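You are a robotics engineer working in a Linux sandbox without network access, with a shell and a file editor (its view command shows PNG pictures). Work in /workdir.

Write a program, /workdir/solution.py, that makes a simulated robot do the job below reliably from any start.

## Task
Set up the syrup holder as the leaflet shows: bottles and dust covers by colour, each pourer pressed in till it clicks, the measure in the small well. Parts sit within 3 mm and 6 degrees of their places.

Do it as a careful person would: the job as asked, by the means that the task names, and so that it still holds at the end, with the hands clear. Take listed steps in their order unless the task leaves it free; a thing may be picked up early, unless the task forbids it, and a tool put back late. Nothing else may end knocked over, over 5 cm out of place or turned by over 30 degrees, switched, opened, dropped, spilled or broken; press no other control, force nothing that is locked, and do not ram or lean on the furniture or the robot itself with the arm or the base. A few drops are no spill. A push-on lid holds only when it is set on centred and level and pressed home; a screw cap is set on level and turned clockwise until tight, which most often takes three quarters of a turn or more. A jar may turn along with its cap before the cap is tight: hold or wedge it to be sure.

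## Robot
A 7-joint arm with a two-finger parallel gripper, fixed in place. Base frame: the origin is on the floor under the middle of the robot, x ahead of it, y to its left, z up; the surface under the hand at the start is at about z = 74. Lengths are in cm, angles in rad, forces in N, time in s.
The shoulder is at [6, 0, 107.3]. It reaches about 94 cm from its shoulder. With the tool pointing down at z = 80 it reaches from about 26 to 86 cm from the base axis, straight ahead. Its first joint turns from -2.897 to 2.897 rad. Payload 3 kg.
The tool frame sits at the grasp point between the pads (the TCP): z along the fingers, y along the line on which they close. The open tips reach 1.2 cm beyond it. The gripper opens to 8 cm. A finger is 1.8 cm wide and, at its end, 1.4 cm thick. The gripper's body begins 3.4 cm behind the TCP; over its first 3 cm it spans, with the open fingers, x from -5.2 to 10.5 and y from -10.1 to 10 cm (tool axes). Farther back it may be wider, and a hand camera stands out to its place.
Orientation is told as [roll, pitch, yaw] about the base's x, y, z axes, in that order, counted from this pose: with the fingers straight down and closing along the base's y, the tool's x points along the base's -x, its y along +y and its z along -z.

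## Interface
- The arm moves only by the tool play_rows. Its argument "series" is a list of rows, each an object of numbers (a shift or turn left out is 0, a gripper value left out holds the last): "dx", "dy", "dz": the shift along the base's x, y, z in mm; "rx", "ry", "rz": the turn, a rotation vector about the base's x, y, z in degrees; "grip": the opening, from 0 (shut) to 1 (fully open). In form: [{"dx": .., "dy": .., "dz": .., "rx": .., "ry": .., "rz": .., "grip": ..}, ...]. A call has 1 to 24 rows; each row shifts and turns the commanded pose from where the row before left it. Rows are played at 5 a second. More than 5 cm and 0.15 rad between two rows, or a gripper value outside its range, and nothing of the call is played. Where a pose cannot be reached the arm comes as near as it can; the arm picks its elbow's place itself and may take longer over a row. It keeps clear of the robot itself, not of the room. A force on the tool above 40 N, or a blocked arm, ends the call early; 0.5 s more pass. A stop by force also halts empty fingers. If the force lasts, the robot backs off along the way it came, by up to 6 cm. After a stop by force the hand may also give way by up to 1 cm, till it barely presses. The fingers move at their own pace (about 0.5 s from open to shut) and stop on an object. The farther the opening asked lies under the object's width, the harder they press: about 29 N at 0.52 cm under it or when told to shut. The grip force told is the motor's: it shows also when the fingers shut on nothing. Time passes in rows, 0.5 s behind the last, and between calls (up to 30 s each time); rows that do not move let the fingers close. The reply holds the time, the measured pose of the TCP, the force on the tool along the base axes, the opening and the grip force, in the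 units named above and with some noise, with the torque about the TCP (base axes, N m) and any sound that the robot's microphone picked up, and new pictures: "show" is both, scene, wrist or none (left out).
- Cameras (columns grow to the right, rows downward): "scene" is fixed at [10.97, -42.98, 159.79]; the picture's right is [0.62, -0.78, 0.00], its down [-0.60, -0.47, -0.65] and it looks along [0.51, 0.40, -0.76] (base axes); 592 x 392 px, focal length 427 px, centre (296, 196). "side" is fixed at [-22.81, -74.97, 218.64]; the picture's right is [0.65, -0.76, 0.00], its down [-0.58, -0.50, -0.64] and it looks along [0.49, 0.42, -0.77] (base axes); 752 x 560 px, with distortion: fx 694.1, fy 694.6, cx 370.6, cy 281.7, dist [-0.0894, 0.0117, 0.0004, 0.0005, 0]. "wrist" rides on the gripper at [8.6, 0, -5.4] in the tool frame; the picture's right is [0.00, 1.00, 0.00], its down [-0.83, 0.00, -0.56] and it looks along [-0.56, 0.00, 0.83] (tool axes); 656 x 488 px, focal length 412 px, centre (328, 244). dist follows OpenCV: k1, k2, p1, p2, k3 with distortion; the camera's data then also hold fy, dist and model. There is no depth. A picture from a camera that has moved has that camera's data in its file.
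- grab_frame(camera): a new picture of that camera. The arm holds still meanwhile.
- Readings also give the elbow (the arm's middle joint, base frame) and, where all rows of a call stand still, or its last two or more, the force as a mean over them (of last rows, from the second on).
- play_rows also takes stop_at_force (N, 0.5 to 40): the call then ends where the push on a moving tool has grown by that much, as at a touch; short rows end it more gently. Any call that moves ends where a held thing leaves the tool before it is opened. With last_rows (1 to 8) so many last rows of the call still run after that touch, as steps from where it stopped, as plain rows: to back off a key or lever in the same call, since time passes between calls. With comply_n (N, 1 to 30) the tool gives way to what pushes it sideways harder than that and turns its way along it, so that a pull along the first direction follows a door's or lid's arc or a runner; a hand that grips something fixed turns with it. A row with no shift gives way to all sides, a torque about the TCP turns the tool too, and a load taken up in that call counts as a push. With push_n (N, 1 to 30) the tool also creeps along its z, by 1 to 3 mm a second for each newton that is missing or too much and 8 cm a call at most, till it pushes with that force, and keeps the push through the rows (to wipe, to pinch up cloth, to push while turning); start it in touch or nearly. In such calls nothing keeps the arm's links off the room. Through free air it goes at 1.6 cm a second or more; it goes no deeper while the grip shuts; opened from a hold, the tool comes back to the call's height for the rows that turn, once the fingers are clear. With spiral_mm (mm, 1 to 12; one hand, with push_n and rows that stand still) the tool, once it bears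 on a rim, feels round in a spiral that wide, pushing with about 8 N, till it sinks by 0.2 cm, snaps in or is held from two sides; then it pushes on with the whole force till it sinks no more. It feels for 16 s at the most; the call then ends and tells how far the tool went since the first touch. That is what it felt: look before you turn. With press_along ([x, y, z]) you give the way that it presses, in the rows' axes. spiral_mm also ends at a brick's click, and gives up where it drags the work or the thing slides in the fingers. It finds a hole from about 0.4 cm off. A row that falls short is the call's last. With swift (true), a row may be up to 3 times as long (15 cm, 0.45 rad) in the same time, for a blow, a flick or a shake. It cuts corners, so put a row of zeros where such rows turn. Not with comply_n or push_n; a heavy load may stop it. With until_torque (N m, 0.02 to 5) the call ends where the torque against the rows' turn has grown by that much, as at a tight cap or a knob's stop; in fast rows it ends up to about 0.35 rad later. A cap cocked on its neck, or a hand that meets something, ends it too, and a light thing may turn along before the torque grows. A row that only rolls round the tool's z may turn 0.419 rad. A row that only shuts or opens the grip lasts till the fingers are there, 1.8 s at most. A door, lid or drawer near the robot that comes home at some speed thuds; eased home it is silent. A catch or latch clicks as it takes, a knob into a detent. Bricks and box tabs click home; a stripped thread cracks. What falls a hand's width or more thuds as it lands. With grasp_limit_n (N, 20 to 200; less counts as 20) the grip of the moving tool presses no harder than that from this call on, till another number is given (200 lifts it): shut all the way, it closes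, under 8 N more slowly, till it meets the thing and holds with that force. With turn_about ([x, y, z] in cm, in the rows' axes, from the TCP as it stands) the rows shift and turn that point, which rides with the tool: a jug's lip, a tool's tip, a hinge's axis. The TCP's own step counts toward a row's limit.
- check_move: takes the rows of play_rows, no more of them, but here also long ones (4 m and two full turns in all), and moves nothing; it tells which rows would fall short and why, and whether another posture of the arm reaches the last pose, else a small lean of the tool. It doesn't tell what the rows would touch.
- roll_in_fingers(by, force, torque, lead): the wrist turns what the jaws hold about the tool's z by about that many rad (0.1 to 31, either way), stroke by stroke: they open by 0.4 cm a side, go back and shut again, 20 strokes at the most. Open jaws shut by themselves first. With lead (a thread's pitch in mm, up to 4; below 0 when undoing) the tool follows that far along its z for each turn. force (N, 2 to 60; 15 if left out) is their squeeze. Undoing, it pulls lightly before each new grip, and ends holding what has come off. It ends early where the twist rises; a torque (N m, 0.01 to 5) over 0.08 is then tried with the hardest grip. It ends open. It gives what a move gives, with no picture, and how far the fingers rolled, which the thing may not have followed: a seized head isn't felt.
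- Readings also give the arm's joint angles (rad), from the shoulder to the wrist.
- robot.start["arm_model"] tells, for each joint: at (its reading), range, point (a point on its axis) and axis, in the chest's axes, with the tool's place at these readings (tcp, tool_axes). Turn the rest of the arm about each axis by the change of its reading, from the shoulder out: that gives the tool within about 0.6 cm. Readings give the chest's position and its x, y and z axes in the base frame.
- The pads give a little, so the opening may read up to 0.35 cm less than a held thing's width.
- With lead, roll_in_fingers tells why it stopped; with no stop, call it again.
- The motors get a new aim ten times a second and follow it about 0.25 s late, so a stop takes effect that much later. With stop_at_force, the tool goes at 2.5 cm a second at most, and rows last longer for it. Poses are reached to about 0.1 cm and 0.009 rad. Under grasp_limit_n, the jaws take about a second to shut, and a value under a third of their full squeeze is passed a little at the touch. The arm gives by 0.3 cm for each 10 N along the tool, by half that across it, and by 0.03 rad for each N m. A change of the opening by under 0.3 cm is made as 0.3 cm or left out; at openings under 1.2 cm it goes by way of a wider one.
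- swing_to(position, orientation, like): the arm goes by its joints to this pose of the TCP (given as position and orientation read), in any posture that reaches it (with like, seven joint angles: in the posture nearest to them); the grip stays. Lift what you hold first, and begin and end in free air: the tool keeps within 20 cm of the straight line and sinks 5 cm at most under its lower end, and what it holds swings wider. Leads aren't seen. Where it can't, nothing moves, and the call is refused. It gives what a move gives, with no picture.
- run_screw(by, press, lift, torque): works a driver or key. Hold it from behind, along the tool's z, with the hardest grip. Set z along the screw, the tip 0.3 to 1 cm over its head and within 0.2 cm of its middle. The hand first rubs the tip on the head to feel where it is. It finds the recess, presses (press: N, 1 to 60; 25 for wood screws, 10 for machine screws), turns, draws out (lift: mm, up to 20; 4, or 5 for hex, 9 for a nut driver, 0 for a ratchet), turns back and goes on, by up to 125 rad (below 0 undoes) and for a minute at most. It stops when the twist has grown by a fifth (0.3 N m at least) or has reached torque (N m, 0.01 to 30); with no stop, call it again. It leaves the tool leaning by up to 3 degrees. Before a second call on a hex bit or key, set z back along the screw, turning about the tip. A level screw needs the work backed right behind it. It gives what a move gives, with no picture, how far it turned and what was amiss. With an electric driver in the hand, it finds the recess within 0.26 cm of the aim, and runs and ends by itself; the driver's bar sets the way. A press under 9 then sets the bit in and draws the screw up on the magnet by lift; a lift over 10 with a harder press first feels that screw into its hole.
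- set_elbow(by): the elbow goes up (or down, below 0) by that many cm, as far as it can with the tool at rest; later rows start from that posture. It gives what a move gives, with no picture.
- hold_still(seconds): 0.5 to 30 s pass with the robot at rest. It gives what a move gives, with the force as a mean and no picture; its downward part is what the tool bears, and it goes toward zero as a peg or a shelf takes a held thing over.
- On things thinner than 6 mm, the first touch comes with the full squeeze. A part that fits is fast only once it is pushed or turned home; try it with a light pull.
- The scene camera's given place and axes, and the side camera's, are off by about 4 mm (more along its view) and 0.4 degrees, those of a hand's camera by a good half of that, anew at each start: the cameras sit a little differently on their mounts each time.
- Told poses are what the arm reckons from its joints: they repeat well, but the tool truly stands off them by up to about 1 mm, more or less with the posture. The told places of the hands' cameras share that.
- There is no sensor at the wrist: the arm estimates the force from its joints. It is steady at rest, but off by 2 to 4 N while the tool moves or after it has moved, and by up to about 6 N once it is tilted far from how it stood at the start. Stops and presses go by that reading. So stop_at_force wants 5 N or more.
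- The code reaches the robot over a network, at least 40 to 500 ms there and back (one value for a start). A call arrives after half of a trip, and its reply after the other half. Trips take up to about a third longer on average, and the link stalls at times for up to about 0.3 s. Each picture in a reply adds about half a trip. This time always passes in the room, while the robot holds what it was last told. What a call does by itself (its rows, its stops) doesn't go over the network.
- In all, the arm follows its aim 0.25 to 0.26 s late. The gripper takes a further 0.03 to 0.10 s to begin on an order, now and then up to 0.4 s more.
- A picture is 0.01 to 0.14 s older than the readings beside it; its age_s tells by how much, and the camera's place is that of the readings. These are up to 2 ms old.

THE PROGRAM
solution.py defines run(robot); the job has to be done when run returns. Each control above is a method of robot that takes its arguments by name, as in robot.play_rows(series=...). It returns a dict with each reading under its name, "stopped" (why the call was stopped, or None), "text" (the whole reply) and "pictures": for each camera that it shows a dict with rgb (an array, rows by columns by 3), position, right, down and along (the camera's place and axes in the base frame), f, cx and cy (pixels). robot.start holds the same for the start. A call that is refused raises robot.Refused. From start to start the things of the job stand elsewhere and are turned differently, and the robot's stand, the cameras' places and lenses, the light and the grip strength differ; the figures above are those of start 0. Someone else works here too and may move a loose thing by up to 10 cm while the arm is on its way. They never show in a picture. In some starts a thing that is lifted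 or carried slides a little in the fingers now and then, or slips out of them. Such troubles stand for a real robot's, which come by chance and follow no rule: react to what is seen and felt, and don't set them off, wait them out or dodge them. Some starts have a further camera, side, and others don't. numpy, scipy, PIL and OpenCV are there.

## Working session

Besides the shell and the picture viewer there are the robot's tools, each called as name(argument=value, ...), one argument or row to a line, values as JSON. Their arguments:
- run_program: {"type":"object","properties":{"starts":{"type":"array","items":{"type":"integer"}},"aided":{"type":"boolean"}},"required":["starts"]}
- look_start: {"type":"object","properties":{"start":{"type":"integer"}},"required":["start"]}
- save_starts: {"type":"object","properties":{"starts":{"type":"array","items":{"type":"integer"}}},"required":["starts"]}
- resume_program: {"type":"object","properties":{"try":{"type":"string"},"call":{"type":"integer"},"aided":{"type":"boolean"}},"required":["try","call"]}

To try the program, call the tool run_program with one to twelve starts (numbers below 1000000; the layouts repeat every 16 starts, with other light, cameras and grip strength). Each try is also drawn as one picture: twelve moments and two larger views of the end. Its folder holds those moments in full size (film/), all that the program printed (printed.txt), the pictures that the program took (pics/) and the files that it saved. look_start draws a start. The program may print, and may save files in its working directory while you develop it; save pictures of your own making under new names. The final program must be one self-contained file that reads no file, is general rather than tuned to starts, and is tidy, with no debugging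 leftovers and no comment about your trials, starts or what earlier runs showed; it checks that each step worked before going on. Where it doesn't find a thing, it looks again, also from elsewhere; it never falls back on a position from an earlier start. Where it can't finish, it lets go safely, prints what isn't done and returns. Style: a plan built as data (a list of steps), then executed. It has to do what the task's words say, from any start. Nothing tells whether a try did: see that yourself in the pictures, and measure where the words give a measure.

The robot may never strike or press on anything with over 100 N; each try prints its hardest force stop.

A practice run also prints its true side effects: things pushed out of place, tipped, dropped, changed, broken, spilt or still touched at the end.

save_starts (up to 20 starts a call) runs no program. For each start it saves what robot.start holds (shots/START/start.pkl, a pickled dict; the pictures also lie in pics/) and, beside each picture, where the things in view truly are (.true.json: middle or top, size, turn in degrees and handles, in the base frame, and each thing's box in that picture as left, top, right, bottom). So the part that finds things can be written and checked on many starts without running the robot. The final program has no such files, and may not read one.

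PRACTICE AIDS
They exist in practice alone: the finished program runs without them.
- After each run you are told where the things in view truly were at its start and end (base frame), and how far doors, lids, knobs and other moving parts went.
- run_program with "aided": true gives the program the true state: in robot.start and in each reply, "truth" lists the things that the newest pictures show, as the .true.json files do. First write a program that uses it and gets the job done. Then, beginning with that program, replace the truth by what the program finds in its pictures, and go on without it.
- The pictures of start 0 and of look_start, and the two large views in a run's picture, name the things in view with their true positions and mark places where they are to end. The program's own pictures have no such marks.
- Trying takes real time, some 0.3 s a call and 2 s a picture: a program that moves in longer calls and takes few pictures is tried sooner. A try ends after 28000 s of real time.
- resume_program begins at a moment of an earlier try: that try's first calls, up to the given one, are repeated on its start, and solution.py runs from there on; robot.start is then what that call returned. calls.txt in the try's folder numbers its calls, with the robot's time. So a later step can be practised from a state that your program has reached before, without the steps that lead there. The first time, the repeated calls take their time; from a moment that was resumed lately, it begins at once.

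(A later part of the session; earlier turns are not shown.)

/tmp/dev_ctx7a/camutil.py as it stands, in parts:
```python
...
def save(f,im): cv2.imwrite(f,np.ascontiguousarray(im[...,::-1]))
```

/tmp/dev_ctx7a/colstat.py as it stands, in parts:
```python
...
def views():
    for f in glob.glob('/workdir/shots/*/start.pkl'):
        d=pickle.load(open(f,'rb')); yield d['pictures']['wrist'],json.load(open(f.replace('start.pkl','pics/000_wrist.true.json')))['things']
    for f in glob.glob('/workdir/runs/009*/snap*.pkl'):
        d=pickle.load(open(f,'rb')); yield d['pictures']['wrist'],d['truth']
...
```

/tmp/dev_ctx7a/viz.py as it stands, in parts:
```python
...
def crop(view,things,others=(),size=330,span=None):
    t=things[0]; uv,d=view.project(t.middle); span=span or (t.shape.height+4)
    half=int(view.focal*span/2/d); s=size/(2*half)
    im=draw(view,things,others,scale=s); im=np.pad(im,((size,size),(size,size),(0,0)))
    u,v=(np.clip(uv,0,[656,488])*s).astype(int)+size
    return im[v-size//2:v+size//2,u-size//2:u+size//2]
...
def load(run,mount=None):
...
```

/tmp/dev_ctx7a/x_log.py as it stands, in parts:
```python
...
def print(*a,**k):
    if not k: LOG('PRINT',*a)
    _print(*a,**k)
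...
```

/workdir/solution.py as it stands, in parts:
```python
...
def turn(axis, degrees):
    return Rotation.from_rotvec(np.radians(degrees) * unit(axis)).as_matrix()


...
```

View /workdir/v/ends.png

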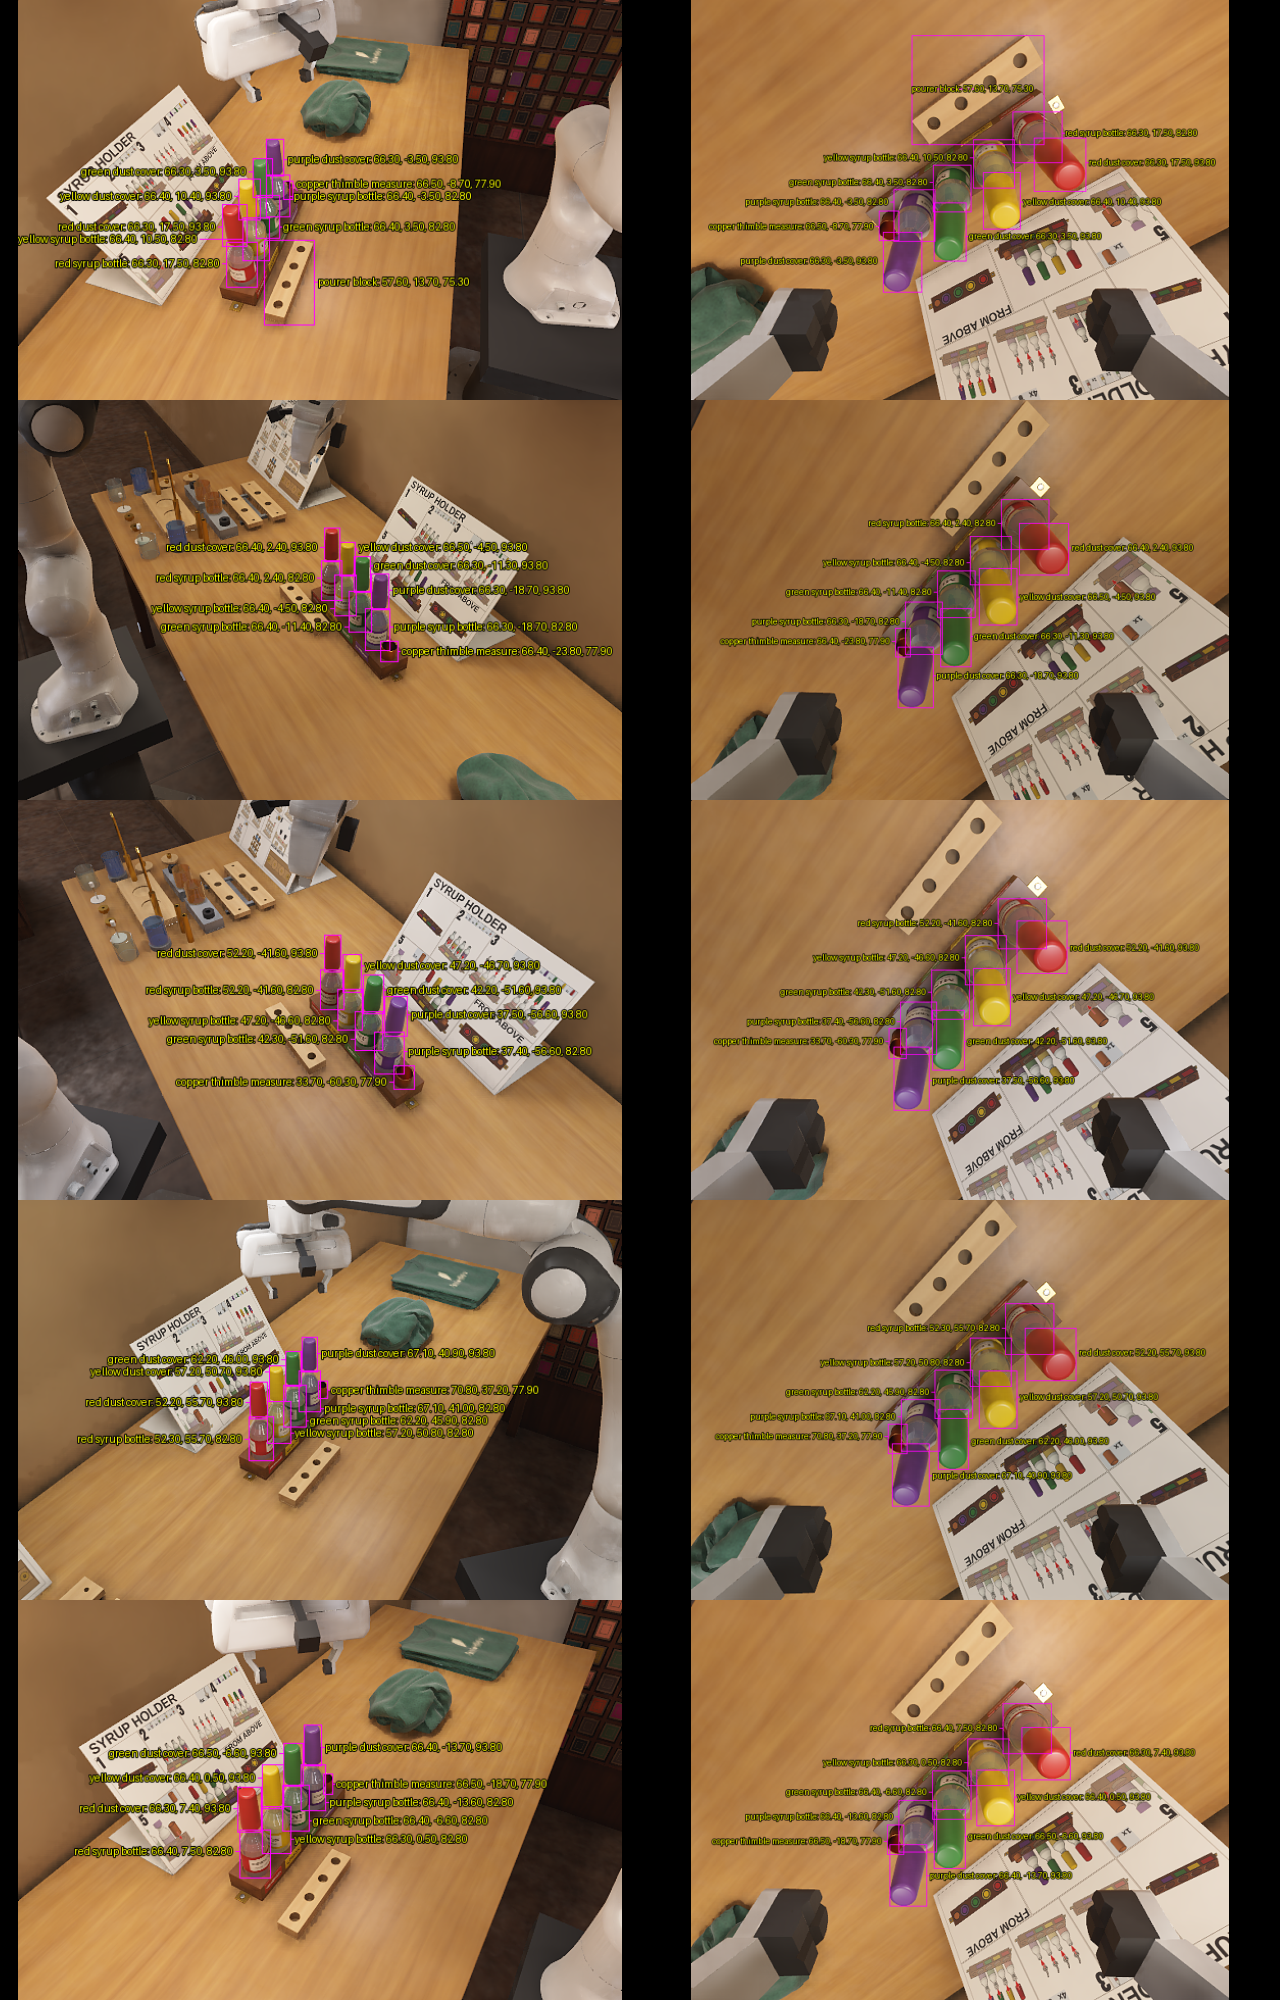

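```bash
cd /workdir; cat > dev/leaf.py <<'E'
import sys,json,glob,numpy as np,cv2
sys.path.insert(0,'/workdir')
import solution as S
from PIL import Image
# rectify the leaflet from the closest wrist pictures of start 317
mid=np.array([90.6,-5.5,87.3]); R=S.turn(S.UP,-91)@S.turn(S.X,63)
u,v=np.meshgrid(np.linspace(-23,23,1380),np.linspace(17,-17,1020))
P=mid+np.stack([u,v,0*u],-1)@R.T
acc=np.zeros(u.shape+(3,)); best=np.zeros(u.shape)
L=[]
for f in sorted(glob.glob('/workdir/runs/022_start317/pics/*_wrist.json'))[:16]:
    c=json.load(open(f)); im=np.array(Image.open(f[:-4]+'png').convert('RGB'))
    A=np.array([c['right'],c['down'],c['along']]).T; q=(P-np.array(c['position']))@A
    px=(c['cx']+c['f']*q[...,0]/q[...,2]).astype(np.float32); py=(c['cy']+c['f']*q[...,1]/q[...,2]).astype(np.float32)
    ok=(q[...,2]>0)&(px>0)&(px<655)&(py>0)&(py<487)
    d=np.array(c['position'])-mid
    L.append((ok.mean()*abs(d@R[:,2])/np.linalg.norm(d)**2,f,cv2.remap(im,px,py,cv2.INTER_CUBIC)))
L.sort(key=lambda x:-x[0]); print([(round(a,4),b[-14:]) for a,b,_ in L[:4]])
Image.fromarray(L[0][2]).save('/workdir/v/a.png')
E
python3 dev/leaf.py
```

```text
[(np.float64(0.0101), '006_wrist.json'), (np.float64(0.0081), '018_wrist.json'), (np.float64(0.0079), '020_wrist.json'), (np.float64(0.0077), '008_wrist.json')]
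```

View /workdir/v/a.png

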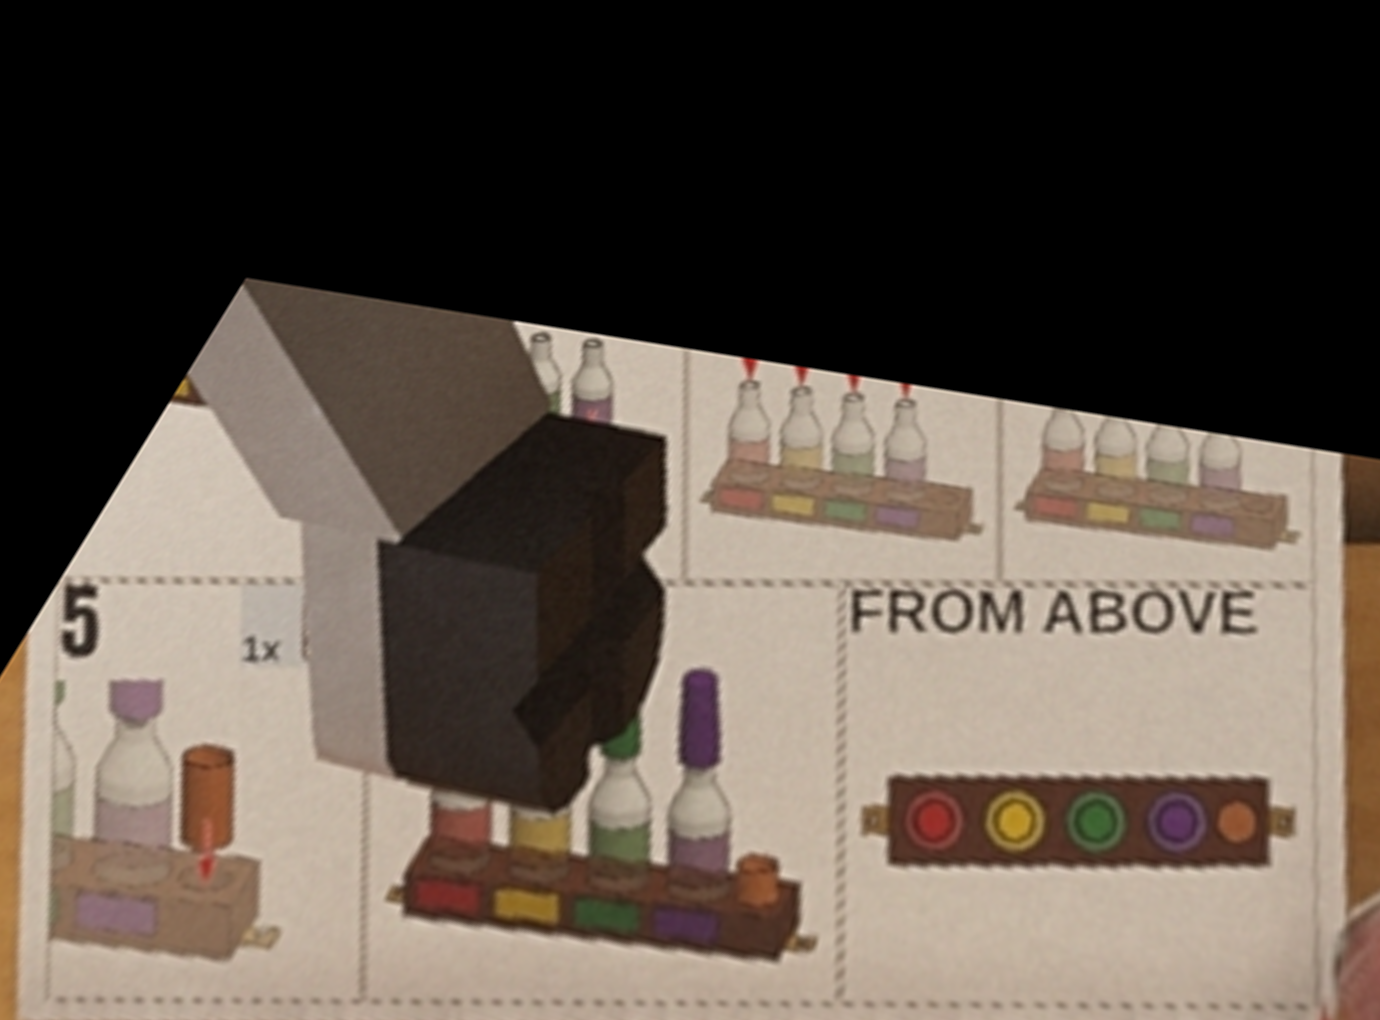

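run_program(
  starts=[316,318,320,321,322,323],
  aided=false,
)

```text
start 316: the program ran to its end; ended at 976 s after 395 calls; force stops 0; side effects: none; picture: runs/023_start316/film.png
truly, at the start (base frame, cm): red syrup bottle middle [84.1, -36.6, 82.0], turned -44.0 degrees; red dust cover middle [60.8, -26.2, 77.9], turned 0.0 degrees; yellow syrup bottle middle [71.1, 21.3, 82.0], turned 138.0 degrees; yellow dust cover middle [62.8, -17.2, 77.9], turned 60.0 degrees; green syrup bottle middle [71.6, -38.2, 82.0], turned 107.0 degrees; green dust cover middle [57.1, -39.8, 77.9], turned -120.0 degrees; purple syrup bottle middle [91.2, 19.2, 82.0], turned 179.0 degrees; purple dust cover middle [45.6, -15.8, 77.9], turned 48.0 degrees; copper thimble measure middle [53.5, 7.5, 77.1], turned -108.0 degrees; steel pourer middle [70.0, 12.6, 75.3], turned 32.0 degrees; steel pourer middle [65.0, 1.5, 75.3], turned -108.0 degrees; steel pourer middle [53.5, -11.8, 78.3], turned -94.0 degrees; steel pourer middle [64.4, -7.1, 75.3], turned -135.0 degrees; pourer block middle [53.7, -9.3, 75.3], turned -94.0 degrees
truly, at the end (base frame, cm): red syrup bottle middle [71.4, 2.5, 82.8], turned 136.0 degrees; red dust cover middle [71.3, 2.5, 93.8], turned 1.0 degrees; yellow syrup bottle middle [71.4, -4.6, 82.8], turned 138.0 degrees; yellow dust cover middle [71.5, -4.6, 93.8], turned 61.0 degrees; green syrup bottle middle [71.3, -11.6, 82.8], turned 108.0 degrees; green dust cover middle [71.4, -11.5, 93.8], turned -80.0 degrees; purple syrup bottle middle [71.3, -18.6, 82.8], turned -151.0 degrees; purple dust cover middle [71.3, -18.7, 93.8], turned 87.0 degrees; copper thimble measure middle [71.4, -23.8, 77.9], turned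 172.0 degrees; steel pourer middle [71.4, -4.6, 92.5], turned -120.0 degrees; steel pourer middle [71.3, -11.6, 92.5], turned -69.0 degrees; steel pourer middle [71.4, 2.5, 92.5], turned -92.0 degrees; steel pourer middle [71.3, -18.6, 92.5], turned -82.0 degrees
The syrup holder is set up.

start 318: the program ran to its end; ended at 1023 s after 443 calls; force stops 0; side effects: none; picture: runs/023_start318/film.png
truly, at the start (base frame, cm): red syrup bottle middle [75.1, -34.6, 82.0], turned -140.0 degrees; red dust cover middle [62.6, -26.8, 77.9], turned -164.0 degrees; yellow syrup bottle middle [74.4, 15.5, 82.0], turned 97.0 degrees; yellow dust cover middle [47.2, -8.9, 77.9], turned -175.0 degrees; green syrup bottle middle [76.2, -17.3, 82.0], turned -103.0 degrees; green dust cover middle [56.3, -25.9, 77.9], turned 173.0 degrees; purple syrup bottle middle [71.9, 27.6, 82.0], turned -29.0 degrees; purple dust cover middle [58.7, -13.7, 77.9], turned 156.0 degrees; copper thimble measure middle [58.2, 28.0, 77.1], turned -44.0 degrees; steel pourer middle [47.4, 16.1, 75.3], turned 96.0 degrees; steel pourer middle [39.7, -4.5, 75.3], turned 178.0 degrees; steel pourer middle [49.3, 8.7, 75.3], turned 35.0 degrees; steel pourer middle [60.3, -1.9, 75.3], turned -13.0 degrees; pourer block middle [54.4, 5.0, 75.3], turned -90.0 degrees
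truly, at the end (base frame, cm): red syrup bottle middle [66.3, 7.4, 82.8], turned -139.0 degrees; red dust cover middle [66.4, 7.5, 93.8], turned -163.0 degrees; yellow syrup bottle middle [66.4, 0.4, 82.8], turned 97.0 degrees; yellow dust cover middle [66.3, 0.4, 93.8], turned -155.0 degrees; green syrup bottle middle [66.3, -6.5, 82.8], turned -103.0 degrees; green dust cover middle [66.3, -6.6, 93.8], turned -147.0 degrees; purple syrup bottle middle [66.5, -13.5, 82.8], turned -29.0 degrees; purple dust cover middle [66.5, -13.6, 93.8], turned 156.0 degrees; copper thimble measure middle [66.5, -18.7, 77.9], turned -103.0 degrees; steel pourer middle [66.3, 7.4, 92.5], turned -41.0 degrees; steel pourer middle [66.3, -6.5, 92.5], turned -47.0 degrees; steel pourer middle [66.5, -13.5, 92.5], turned 83.0 degrees; steel pourer middle [66.4, 0.4, 92.5], turned -60.0 degrees
copper measure: the copper measure is not where it was; looking again
The syrup holder is set up.

start 320: the program ran to its end; ended at 978 s after 448 calls; force stops 0; side effects: none; picture: runs/023_start320/film.png
truly, at the start (base frame, cm): red syrup bottle middle [73.5, -28.2, 82.0], turned -125.0 degrees; red dust cover middle [55.8, -14.9, 77.9], turned -116.0 degrees; yellow syrup bottle middle [74.9, 11.9, 82.0], turned -172.0 degrees; yellow dust cover middle [47.9, -9.4, 77.9], turned -145.0 degrees; green syrup bottle middle [69.2, -36.9, 82.0], turned -69.0 degrees; green dust cover middle [45.5, -34.9, 77.9], turned 88.0 degrees; purple syrup bottle middle [73.9, 25.3, 82.0], turned 143.0 degrees; purple dust cover middle [40.0, -11.9, 77.9], turned -113.0 degrees; copper thimble measure middle [58.8, 25.9, 77.1], turned 94.0 degrees; steel pourer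 middle [63.2, 18.4, 75.3], turned -3.0 degrees; steel pourer middle [46.7, 11.6, 75.3], turned 44.0 degrees; steel pourer middle [43.5, 2.5, 75.3], turned -93.0 degrees; steel pourer middle [61.2, -4.8, 75.8], turned 33.0 degrees
truly, at the end (base frame, cm): red syrup bottle middle [66.5, 7.4, 82.8], turned -125.0 degrees; red dust cover middle [66.4, 7.5, 93.8], turned -126.0 degrees; yellow syrup bottle middle [66.4, 0.4, 82.8], turned -172.0 degrees; yellow dust cover middle [66.5, 0.4, 93.8], turned -125.0 degrees; green syrup bottle middle [66.3, -6.4, 82.8], turned -69.0 degrees; green dust cover middle [66.4, -6.5, 93.8], turned 67.0 degrees; purple syrup bottle middle [66.4, -13.6, 82.8], turned 144.0 degrees; purple dust cover middle [66.4, -13.6, 93.8], turned -82.0 degrees; copper thimble measure middle [66.4, -18.7, 77.9], turned -5.0 degrees; steel pourer middle [66.4, -13.6, 92.5], turned -83.0 degrees; steel pourer middle [66.3, -6.4, 92.5], turned 117.0 degrees; steel pourer middle [66.4, 0.4, 92.5], turned -54.0 degrees; steel pourer middle [66.5, 7.4, 92.5], turned -65.0 degrees
pourer in the red bottle: the pourer is not where it was; looking again
The syrup holder is set up.

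start 321: the program ran to its end; ended at 1109 s after 459 calls; force stops 0; side effects: none; picture: runs/023_start321/film.png
truly, at the start (base frame, cm): red syrup bottle middle [76.4, -22.1, 82.0], turned -149.0 degrees; red dust cover middle [52.1, -20.4, 77.9], turned 51.0 degrees; yellow syrup bottle middle [60.2, 29.4, 82.0], turned -114.0 degrees; yellow dust cover middle [57.9, -6.3, 77.9], turned -85.0 degrees; green syrup bottle middle [59.4, -21.5, 82.0], turned -103.0 degrees; green dust cover middle [48.3, -30.6, 77.9], turned 134.0 degrees; purple syrup bottle middle [79.7, 32.9, 82.0], turned 9.0 degrees; purple dust cover middle [45.8, -2.9, 77.9], turned 109.0 degrees; copper thimble measure middle [47.8, 31.7, 77.1], turned -46.0 degrees; steel pourer middle [58.6, 16.5, 75.3], turned -95.0 degrees; steel pourer middle [54.4, 12.5, 78.3], turned -90.0 degrees; steel pourer middle [45.3, 8.5, 75.3], turned -41.0 degrees; steel pourer middle [60.6, 5.0, 75.9], turned -113.0 degrees; pourer block middle [54.4, 10.0, 75.3], turned -90.0 degrees
truly, at the end (base frame, cm): red syrup bottle middle [66.3, 12.4, 82.8], turned -150.0 degrees; red dust cover middle [66.2, 12.4, 93.8], turned 51.0 degrees; yellow syrup bottle middle [66.5, 5.5, 82.8], turned -115.0 degrees; yellow dust cover middle [66.4, 5.5, 93.8], turned -35.0 degrees; green syrup bottle middle [66.4, -1.5, 82.8], turned -103.0 degrees; green dust cover middle [66.5, -1.6, 93.8], turned -176.0 degrees; purple syrup bottle middle [66.4, -8.5, 82.8], turned -31.0 degrees; purple dust cover middle [66.4, -8.6, 93.8], turned 140.0 degrees; copper thimble measure middle [66.4, -13.7, 77.9], turned -155.0 degrees; steel pourer middle [66.4, -1.5, 92.5], turned 124.0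 degrees; steel pourer middle [66.3, 12.4, 92.5], turned -88.0 degrees; steel pourer middle [66.5, 5.5, 92.5], turned -58.0 degrees; steel pourer middle [66.4, -8.5, 92.5], turned -67.0 degrees; pourer block middle [54.4, 10.0, 75.3], turned -90.0 degrees
pourer in the green bottle: the pourer is not where it was; looking again
The syrup holder is set up.

start 322: the program ran to its end; ended at 970 s after 423 calls; force stops 0; side effects: none; picture: runs/023_start322/film.png
truly, at the start (base frame, cm): red syrup bottle middle [75.3, 34.9, 82.0], turned -15.0 degrees; red dust cover middle [50.9, 20.7, 77.9], turned -36.0 degrees; yellow syrup bottle middle [24.6, 72.1, 82.0], turned -26.0 degrees; yellow dust cover middle [45.5, 22.9, 77.9], turned -134.0 degrees; green syrup bottle middle [71.8, 43.3, 82.0], turned -46.0 degrees; green dust cover middle [57.9, 13.7, 77.9], turned 60.0 degrees; purple syrup bottle middle [41.4, 80.6, 82.0], turned 50.0 degrees; purple dust cover middle [56.4, 36.6, 77.9], turned 25.0 degrees; copper thimble measure middle [22.0, 51.8, 77.1], turned 91.0 degrees; steel pourer middle [36.4, 57.9, 75.3], turned 1.0 degrees; steel pourer middle [31.4, 34.4, 75.3], turned 127.0 degrees; steel pourer middle [40.1, 35.3, 75.3], turned 33.0 degrees; steel pourer middle [48.4, 44.0, 75.3], turned 64.0 degrees; pourer block middle [38.5, 45.5, 75.3], turned -45.0 degrees; brass spacer middle [1.2, 73.3, 78.6], turned -45.0 degrees; blue reservoir middle [-6.4, 69.9, 78.2], turned -45.0 degrees
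truly, at the end (base frame, cm): red syrup bottle middle [45.1, 55.8, 82.8], turned -10.0 degrees; red dust cover middle [45.1, 55.7, 93.8], turned -31.0 degrees; yellow syrup bottle middle [50.1, 50.8, 82.8], turned -31.0 degrees; yellow dust cover middle [50.1, 50.9, 93.8], turned -99.0 degrees; green syrup bottle middle [55.1, 45.9, 82.8], turned -41.0 degrees; green dust cover middle [55.1, 45.8, 93.8], turned 94.0 degrees; purple syrup bottle middle [60.1, 41.0, 82.8], turned 155.0 degrees; purple dust cover middle [60.1, 40.9, 93.8], turned 70.0 degrees; copper thimble measure middle [63.8, 37.3, 77.9], turned -4.0 degrees; steel pourer middle [60.1, 41.0, 92.5], turned -31.0 degrees; steel pourer middle [55.1, 45.9, 92.5], turned -34.0 degrees; steel pourer middle [50.1, 50.8, 92.5], turned -86.0 degrees; steel pourer middle [45.1, 55.8, 92.5], turned -8.0 degrees
The syrup holder is set up.

start 323: the program ran to its end; ended at 829 s after 368 calls; force stops 0; side effects: none; picture: runs/023_start323/film.png
truly, at the start (base frame, cm): red syrup bottle middle [77.7, -8.4, 82.0], turned 53.0 degrees; red dust cover middle [55.3, 0.0, 77.9], turned 51.0 degrees; yellow syrup bottle middle [69.1, 50.9, 82.0], turned -111.0 degrees; yellow dust cover middle [60.7, 18.0, 77.9], turned -67.0 degrees; green syrup bottle middle [56.8, -7.7, 82.0], turned 140.0 degrees; green dust cover middle [53.8, -17.2, 77.9], turned -19.0 degrees; purple syrup bottle middle [72.9, 39.6, 82.0], turned 157.0 degrees; purple dust cover middle [53.0, 11.4, 77.9], turned 10.0 degrees; copper thimble measure middle [50.2, 50.6, 77.1], turned -27.0 degrees; steel pourer middle [46.5, 41.9, 75.3], turned 134.0 degrees; steel pourer middle [58.1, 36.3, 78.3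], turned -107.0 degrees; steel pourer middle [56.6, 31.5, 78.3], turned -107.0 degrees; steel pourer middle [44.8, 31.7, 75.3], turned 4.0 degrees; rumpled green t-shirt middle [64.3, -38.1, 78.3], its own corners (two of the hem, then the upper outer ends) [[68.8, -46.5, 74.2], [70.4, -29.4, 74.2], [69.4, -31.7, 76.8], [67.4, -34.7, 74.1]], the middle of its top edge [75.5, -35.2, 74.9], 13% lying open
truly, at the end (base frame, cm): red syrup bottle middle [66.3, 32.4, 82.8], turned 53.0 degrees; red dust cover middle [66.3, 32.4, 93.8], turned 51.0 degrees; yellow syrup bottle middle [66.5, 25.4, 82.8], turned -122.0 degrees; yellow dust cover middle [66.5, 25.4, 93.8], turned -26.0 degrees; green syrup bottle middle [66.4, 18.4, 82.8], turned 140.0 degrees; green dust cover middle [66.4, 18.4, 93.8], turned 20.0 degrees; purple syrup bottle middle [66.4, 11.5, 82.8], turned 157.0 degrees; purple dust cover middle [66.4, 11.4, 93.8], turned 11.0 degrees; copper thimble measure middle [66.4, 6.3, 77.9], turned -107.0 degrees; steel pourer middle [66.4, 11.5, 92.5], turned -39.0 degrees; steel pourer middle [66.3, 32.4, 92.5], turned -102.0 degrees; steel pourer middle [66.5, 25.4, 92.5], turned -92.0 degrees; steel pourer middle [66.4, 18.4, 92.5], turned -52.0 degrees
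The syrup holder is set up.
```

```bash
cd /workdir; python3 - <<'E'
from PIL import Image
ims=[Image.open(f'runs/023_start{s}/film.png').convert('RGB').crop((0,600,1280,1000)) for s in (316,318,320,321,322,323)]
W=Image.new('RGB',(1280,400*6))
for i,im in enumerate(ims): W.paste(im,(0,400*i))
W.resize((1067,2000)).save('v/ends.png')
# the last wrist pictures just after the measure was let go
import glob,json,numpy as np
ends={312:(66.5,-8.7),313:(66.4,-23.8),314:(33.7,-60.3),315:(70.8,37.2),317:(66.5,-18.7),319:(40.8,-53.2),316:(71.4,-23.8),318:(66.5,-18.7),320:(66.4,-18.7),321:(66.4,-13.7),322:(63.8,37.3),323:(66.4,6.3)}
W=Image.new('RGB',(1200,900))
for i,(s,xy) in enumerate(ends.items()):
    d=glob.glob(f'runs/02[23]_start{s}')[0]
    f=sorted(glob.glob(d+'/pics/*_wrist.json'))[-3]
    c=json.load(open(f)); A=np.array([c['right'],c['down'],c['along']]).T; q=(np.array([*xy,80.])-np.array(c['position']))@A
    u,v=c['cx']+c['f']*q[0]/q[2],c['cy']+c['f']*q[1]/q[2]; h=c['f']*6/q[2]
    W.paste(Image.open(f[:-4]+'png').convert('RGB').crop((int(u-h),int(v-h),int(u+h),int(v+h))).resize((300,300),Image.BICUBIC),(300*(i%4),300*(i//4)))
W.save('v/b.png')
E
```

```text
(no output)
```

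View /workdir/v/ends.png

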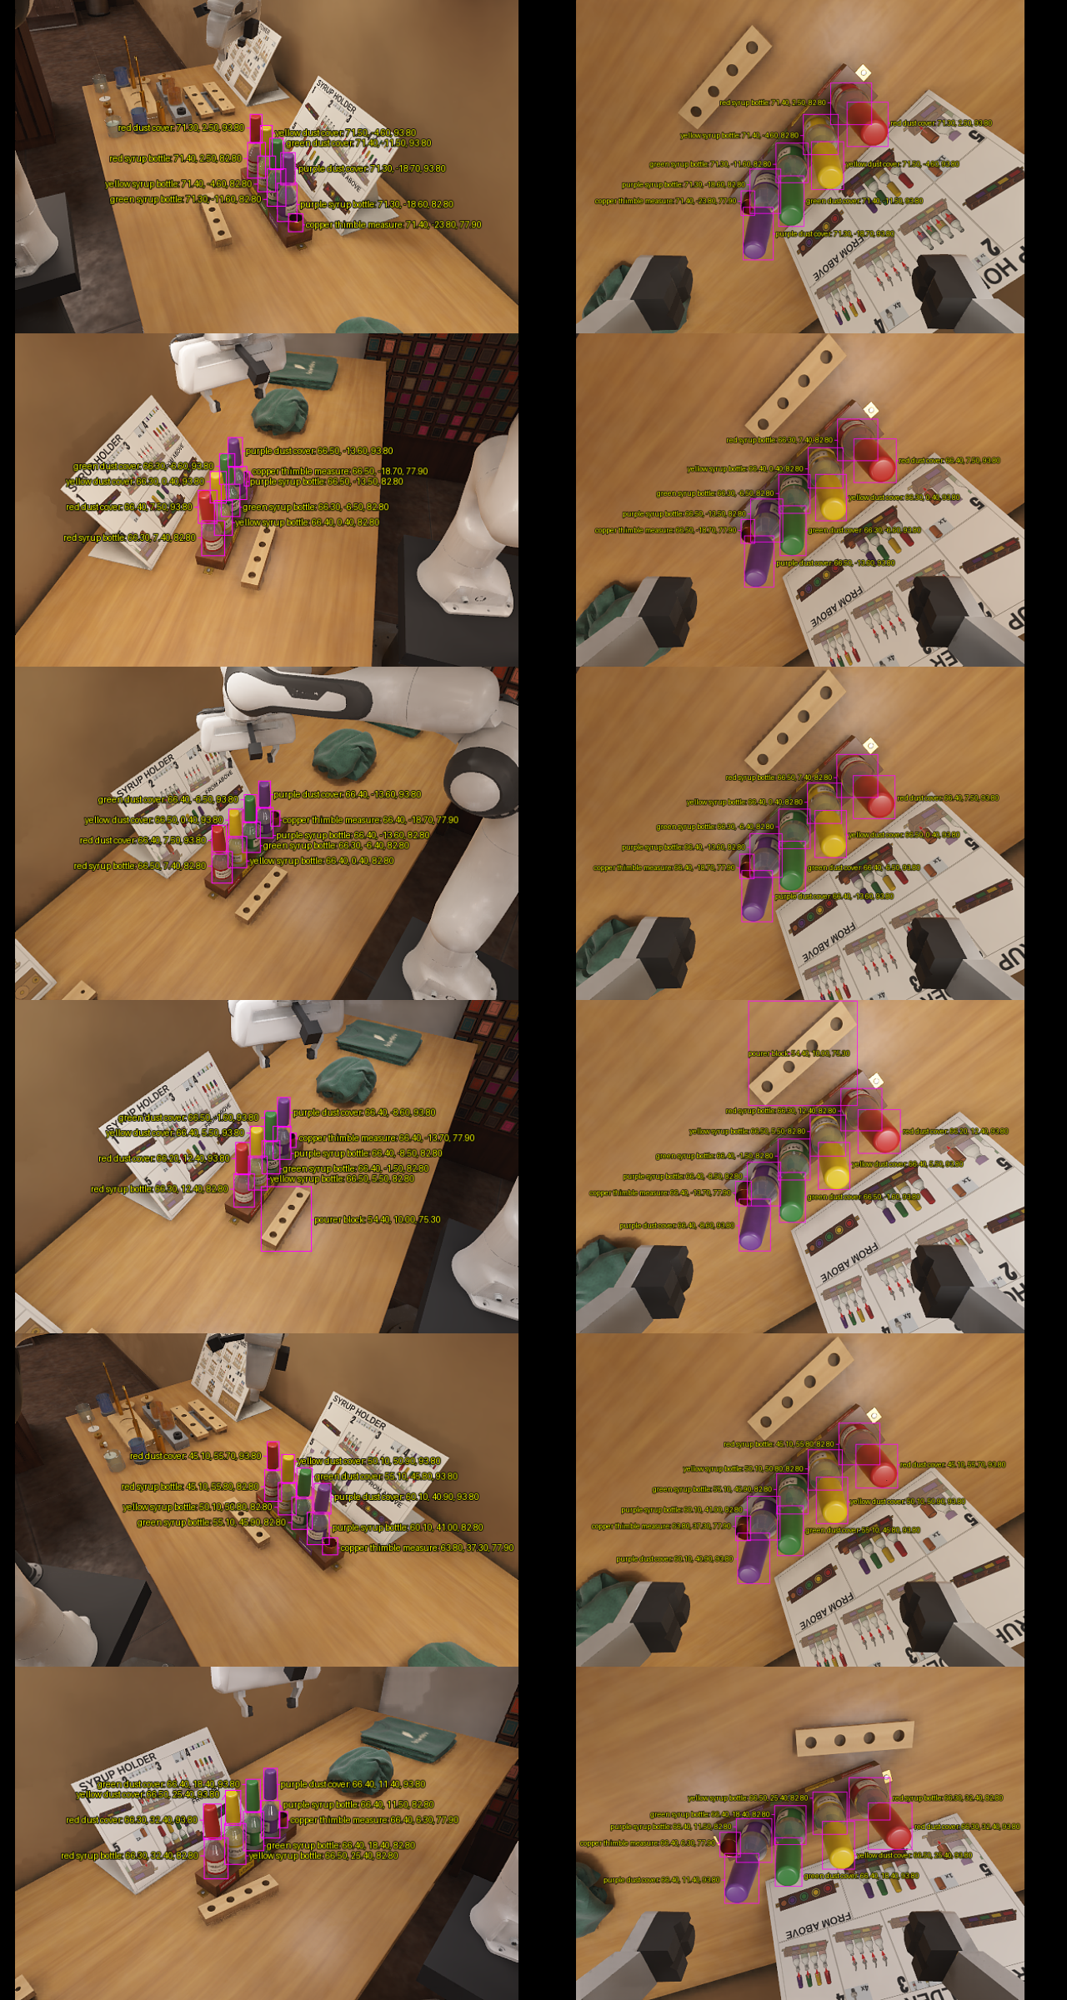

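View /workdir/v/b.png

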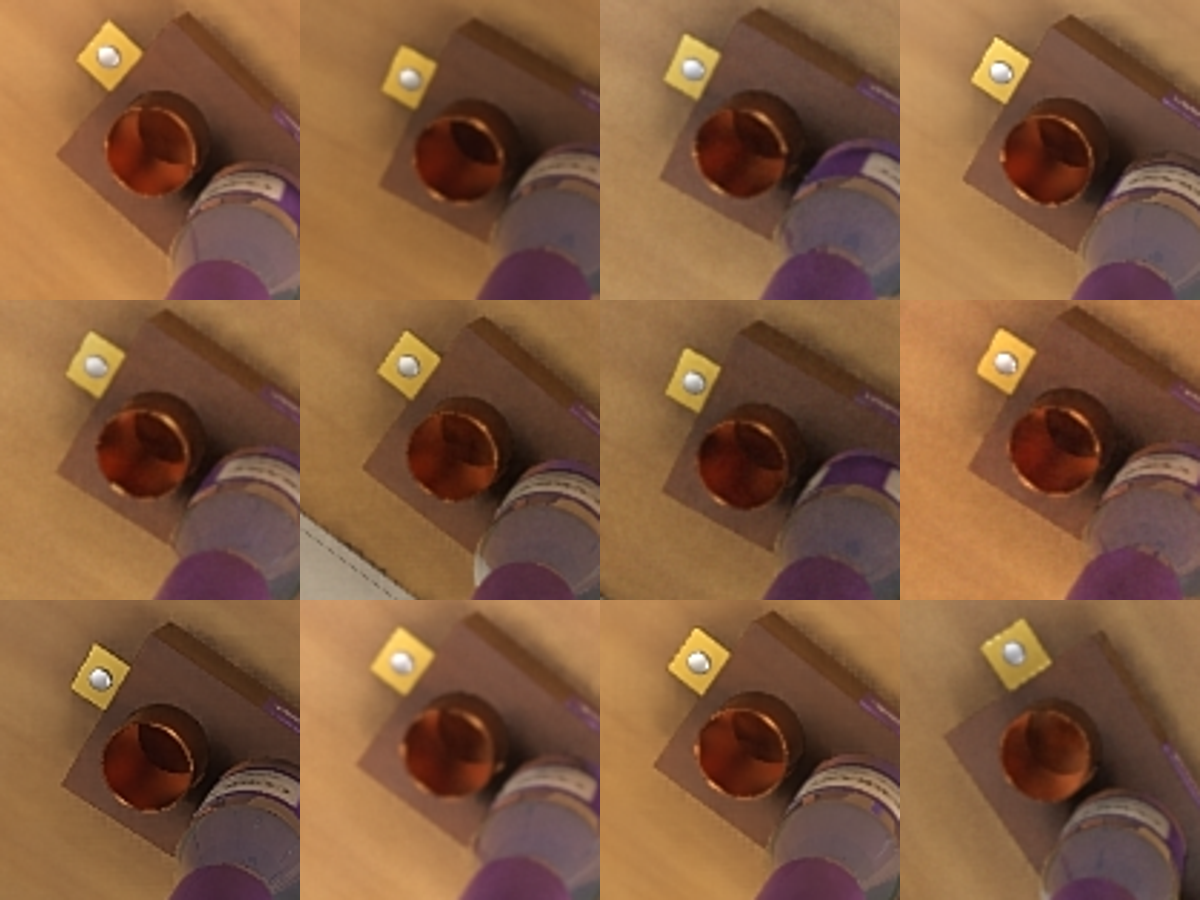

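```bash
cd /workdir; python3 - <<'E'
import pickle,glob,numpy as np,json
v=pickle.load(open(glob.glob('runs/021_start306/views.pkl')[0],'rb'))
for t in v[-1]['truth']: print({k:t[k] for k in t if k not in('box','handles')})
print([ (n,c,p.round(3)) for n,c,p,R in v[-1]['things'] if n=='holder'])
f=sorted(glob.glob('shots/0/pics/*.true.json'))[0]; print(f); d=json.load(open(f)); print(json.dumps(d)[:1500])
E
```

```text
{'name': 'red syrup bottle', 'centre': [45.2, 55.7, 82.8], 'size': [5.2, 5.2, 16.0], 'yaw': -10.0, 'tilt': 0, 'foot_top_z': [74.8, 90.8]}
{'name': 'red dust cover', 'centre': [45.2, 55.6, 93.8], 'size': [3.6, 3.6, 7.9], 'yaw': -31.0, 'tilt': 1, 'foot_top_z': [89.8, 97.8]}
{'name': 'yellow syrup bottle', 'centre': [50.2, 50.7, 82.8], 'size': [5.2, 5.2, 16.0], 'yaw': -31.0, 'tilt': 0, 'foot_top_z': [74.8, 90.8]}
{'name': 'yellow dust cover', 'centre': [50.2, 50.7, 93.8], 'size': [3.6, 3.6, 7.9], 'yaw': -99.0, 'tilt': 1, 'foot_top_z': [89.8, 97.8]}
{'name': 'green syrup bottle', 'centre': [55.0, 45.8, 82.8], 'size': [5.2, 5.2, 16.0], 'yaw': -41.0, 'tilt': 0, 'foot_top_z': [74.8, 90.8]}
{'name': 'green dust cover', 'centre': [55.1, 45.8, 93.8], 'size': [3.6, 3.6, 7.9], 'yaw': 105.0, 'tilt': 0, 'foot_top_z': [89.8, 97.8]}
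{'name': 'purple syrup bottle', 'centre': [60.1, 40.9, 82.8], 'size': [5.2, 5.2, 16.0], 'yaw': 155.0, 'tilt': 0, 'foot_top_z': [74.8, 90.8]}
{'name': 'purple dust cover', 'centre': [60.1, 40.9, 93.8], 'size': [3.6, 3.6, 7.9], 'yaw': 0.0, 'tilt': 0, 'foot_top_z': [89.8, 97.8]}
{'name': 'copper thimble measure', 'centre': [63.8, 37.3, 77.9], 'size': [3.6, 3.6, 6.2], 'yaw': -4.0, 'tilt': 0, 'foot_top_z': [74.8, 81.0]}
{'name': 'steel pourer', 'centre': [60.1, 40.9, 92.5], 'size': [2.8, 2.8, 7.6], 'yaw': -32.0, 'tilt': 0, 'foot_top_z': [88.7, 96.3]}
{'name': 'steel pourer', 'centre': [55.0, 45.8, 92.5], 'size': [2.8, 2.8, 7.6], 'yaw': -29.0, 'tilt': 0, 'foot_top_z': [88.7, 96.3]}
{'name': 'steel pourer', 'centre': [50.2, 50.7, 92.5], 'size': [2.8, 2.8, 7.6], 'yaw': -83.0, 'tilt': 0, 'foot_top_z': [88.7, 96.3]}
{'name': 'steel pourer', 'centre': [45.2, 55.7, 92.5], 'size': [2.8, 2.8, 7.6], 'yaw': -12.0, 'tilt': 0, 'foot_top_z': [88.7, 96.3]}
[('holder', '', array([54.008, 46.878, 74.026]))]
shots/0/pics/000_scene.true.json
{"time_s": 0.0, "things": [{"name": "red syrup bottle", "centre": [73.5, -28.2, 82.0], "size": [5.2, 5.2, 16.0], "yaw": -125.0, "tilt": 0, "foot_top_z": [74.0, 90.0], "box": [396, 195, 428, 250]}, {"name": "red dust cover", "centre": [55.8, -14.9, 77.9], "size": [3.6, 3.6, 7.9], "yaw": -116.0, "tilt": 0, "foot_top_z": [74.0, 81.9], "box": [311, 237, 327, 268]}, {"name": "yellow syrup bottle", "centre": [74.9, 11.9, 82.0], "size": [5.2, 5.2, 16.0], "yaw": -172.0, "tilt": 0, "foot_top_z": [74.0, 90.0], "box": [272, 117, 292, 170]}, {"name": "yellow dust cover", "centre": [47.9, -9.4, 77.9], "size": [3.6, 3.6, 7.9], "yaw": -145.0, "tilt": 0, "foot_top_z": [74.0, 81.9], "box": [270, 248, 287, 279]}, {"name": "green syrup bottle", "centre": [69.2, -36.9, 82.0],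 "size": [5.2, 5.2, 16.0], "yaw": -69.0, "tilt": 0, "foot_top_z": [74.0, 90.0], "box": [420, 228, 457, 284]}, {"name": "green dust cover", "centre": [45.5, -34.9, 77.9], "size": [3.6, 3.6, 7.9], "yaw": 88.0, "tilt": 0, "foot_top_z": [74.0, 81.9], "box": [359, 326, 381, 358]}, {"name": "purple syrup bottle", "centre": [73.9, 25.3, 82.0], "size": [5.2, 5.2, 16.0], "yaw": 143.0, "tilt": 0, "foot_top_z": [74.0, 90.0], "box": [232, 98, 254, 152]}, {"name": "purple dust cover", "centre": [40.0, -11.9, 77.9], "size": [3.6, 3.6, 7.9], "yaw": -113.0, "tilt": 0, "foot_top_z": [74.0, 81.9], "box": [255, 279, 272, 310]}, {"name": "copper thimble measure", "centre": [58.8, 25.9, 77.1], "size": [3.6, 3.6, 6.2], "yaw": 94.0, "tilt": 0, "fo
```

```bash
cd /workdir; cat > dev/off.py <<'E'
import pickle,glob,numpy as np,json,sys
np.set_printoptions(precision=2,suppress=True,linewidth=200)
C=("red","yellow","green","purple"); WX=dict(zip(C,(-12.5,-5.5,1.5,8.5)))
for d in sorted(sum([glob.glob(f'runs/{p}_start*/views.pkl') for p in sys.argv[1:]],[])):
    v=pickle.load(open(d,'rb'))
    hp,hR=[(p,R) for n,c,p,R in v[-1]['things'] if n=='holder'][0]
    print(d[5:17],'holder',hp,round(np.degrees(np.arctan2(hR[1,0],hR[0,0])),2))
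    for c in C:
        w=hp+hR@(WX[c],0,0); seq=[]; cov=[]
        for x in v:
            for t in x['truth']:
                o=((np.array(t['centre'])-w)@hR)[:2]
                if t['name']==c+' syrup bottle' and abs(t['centre'][2]-82.8)<.05 and np.hypot(*o)<1 and (not seq or (seq[-1]!=o).any()): seq.append(o)
                if t['name']==c+' dust cover' and abs(t['centre'][2]-93.8)<.15 and np.hypot(*o)<1 and (not cov or (cov[-1]!=o).any()): cov.append(o)
        print('  ',c[0],'bottle',*seq,'| cover',*cov, '|', round(np.hypot(*cov[-1]),2) if cov else '')
E
python3 dev/off.py 020 021
```

```text
020_start300 holder [ 71.39 -10.04  74.01] -90.0
   r bottle [ 0.06 -0.09] | cover [ 0.06 -0.09] | 0.11
   y bottle [-0.04  0.01] [0.06 0.01] | cover [0.06 0.01] | 0.06
   g bottle [0.06 0.01] | cover [-0.04 -0.09] | 0.1
   p bottle [-0.04  0.01] | cover [0.06 0.01] | 0.06
020_start301 holder [66.54 -5.12 73.94] -90.11
   r bottle [-0.12 -0.16] | cover [-0.22 -0.06] | 0.23
   y bottle [-0.12 -0.15] | cover [-0.02 -0.25] | 0.25
   g bottle [-0.12 -0.13] | cover [-0.12 -0.13] | 0.18
   p bottle [-0.12 -0.12] | cover [-0.02 -0.12] | 0.12
020_start302 holder [66.43 -5.06 74.02] -90.02
   r bottle [ 0.04 -0.03] | cover [ 0.14 -0.13] | 0.19
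   y bottle [-0.06 -0.03] [0.04 0.07] | cover [0.14 0.07] | 0.15
   g bottle [ 0.04 -0.13] | cover [ 0.14 -0.13] | 0.19
   p bottle [-0.16 -0.13] | cover [-0.06 -0.13] | 0.14
020_start303 holder [ 50.47 -43.37  73.97] -135.01
   r bottle | cover | 
   y bottle | cover | 
   g bottle | cover | 
   p bottle | cover | 
020_start304 holder [66.39 -5.05 74.04] -90.02
   r bottle [-0.05  0.01] | cover [-0.05  0.11] | 0.12
   y bottle [ 0.05 -0.09] | cover [ 0.15 -0.09] | 0.17
   g bottle [-0.05 -0.09] | cover [ 0.05 -0.09] | 0.1
   p bottle [-0.05  0.01] | cover [ 0.05 -0.09] | 0.1
020_start305 holder [66.28 -0.03 74.02] -90.03
   r bottle [-0.03  0.11] [0.07 0.01] | cover [-0.03  0.11] | 0.12
   y bottle [-0.03  0.01] | cover [ 0.07 -0.09] | 0.11
   g bottle [0.07 0.12] [0.07 0.02] [0.07 0.12] | cover [0.07 0.12] | 0.14
   p bottle [-0.03  0.12] [0.07 0.12] | cover [-0.03  0.22] | 0.22
021_start306 holder [54.01 46.88 74.03] -45.0
   r bottle [0.03 0.01] | cover [ 0.1  -0.06] | 0.12
   y bottle [0.03 0.08] [0.1  0.01] | cover [0.1  0.01] | 0.1
   g bottle [-0.04 -0.06] | cover [0.03 0.01] | 0.04
   p bottle [0.03 0.08] | cover [0.03 0.08] | 0.09
021_start307 holder [66.29 19.95 74.02] -90.05
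   r bottle [0.05 0.  ] [ 0.05 -0.1 ] | cover [ 0.15 -0.1 ] | 0.17
   y bottle [0.05 0.11] | cover [0.15 0.21] | 0.26
   g bottle [0.05 0.02] | cover [0.05 0.02] | 0.05
   p bottle [-0.05  0.12] [0.05 0.12] | cover [0.05 0.12] | 0.13
021_start308 holder [ 66.37 -10.05  73.97] -90.0
   r bottle [-0.15 -0.07] [-0.05 -0.07] | cover [-0.05 -0.17] | 0.18
   y bottle [0.05 0.03] | cover [0.15 0.03] | 0.15
   g bottle [-0.05  0.03] | cover [-0.15  0.03] | 0.15
   p bottle [-0.05  0.13] [0.05 0.13] | cover [0.05 0.13] | 0.14
021_start309 holder [66.44 20.04 74.06] -89.97
   r bottle [ 0.04 -0.04] | cover [0.04 0.06] | 0.08
   y bottle [ 0.04 -0.04] [0.04 0.06] | cover [0.04 0.06] | 0.07
   g bottle [ 0.04 -0.14] | cover [ 0.04 -0.04] | 0.06
   p bottle [ 0.14 -0.05] | cover [ 0.14 -0.15] | 0.21
021_start310 holder [50.58 50.54 74.05] -45.05
   r bottle [-0.12 -0.24] | cover [-0.19 -0.16] | 0.25
   y bottle [ 0.02 -0.16] | cover [-0.05 -0.09] | 0.1
   g bottle [0.02 0.06] | cover [0.02 0.06] | 0.06
   p bottle [ 0.02 -0.15] [ 0.02 -0.01] | cover [0.09 0.07] | 0.11
021_start311 holder [60.98 39.9  74.02] -44.95
   r bottle [ 0.14 -0.05] | cover [0.21 0.02] | 0.21
   y bottle [0.14 0.16] [0.14 0.02] | cover [0.21 0.09] | 0.23
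   g bottle [0.07 0.01] [0.14 0.08] | cover [0.07 0.01] | 0.07
   p bottle [0.14 0.01] | cover [0.14 0.01] | 0.14
```

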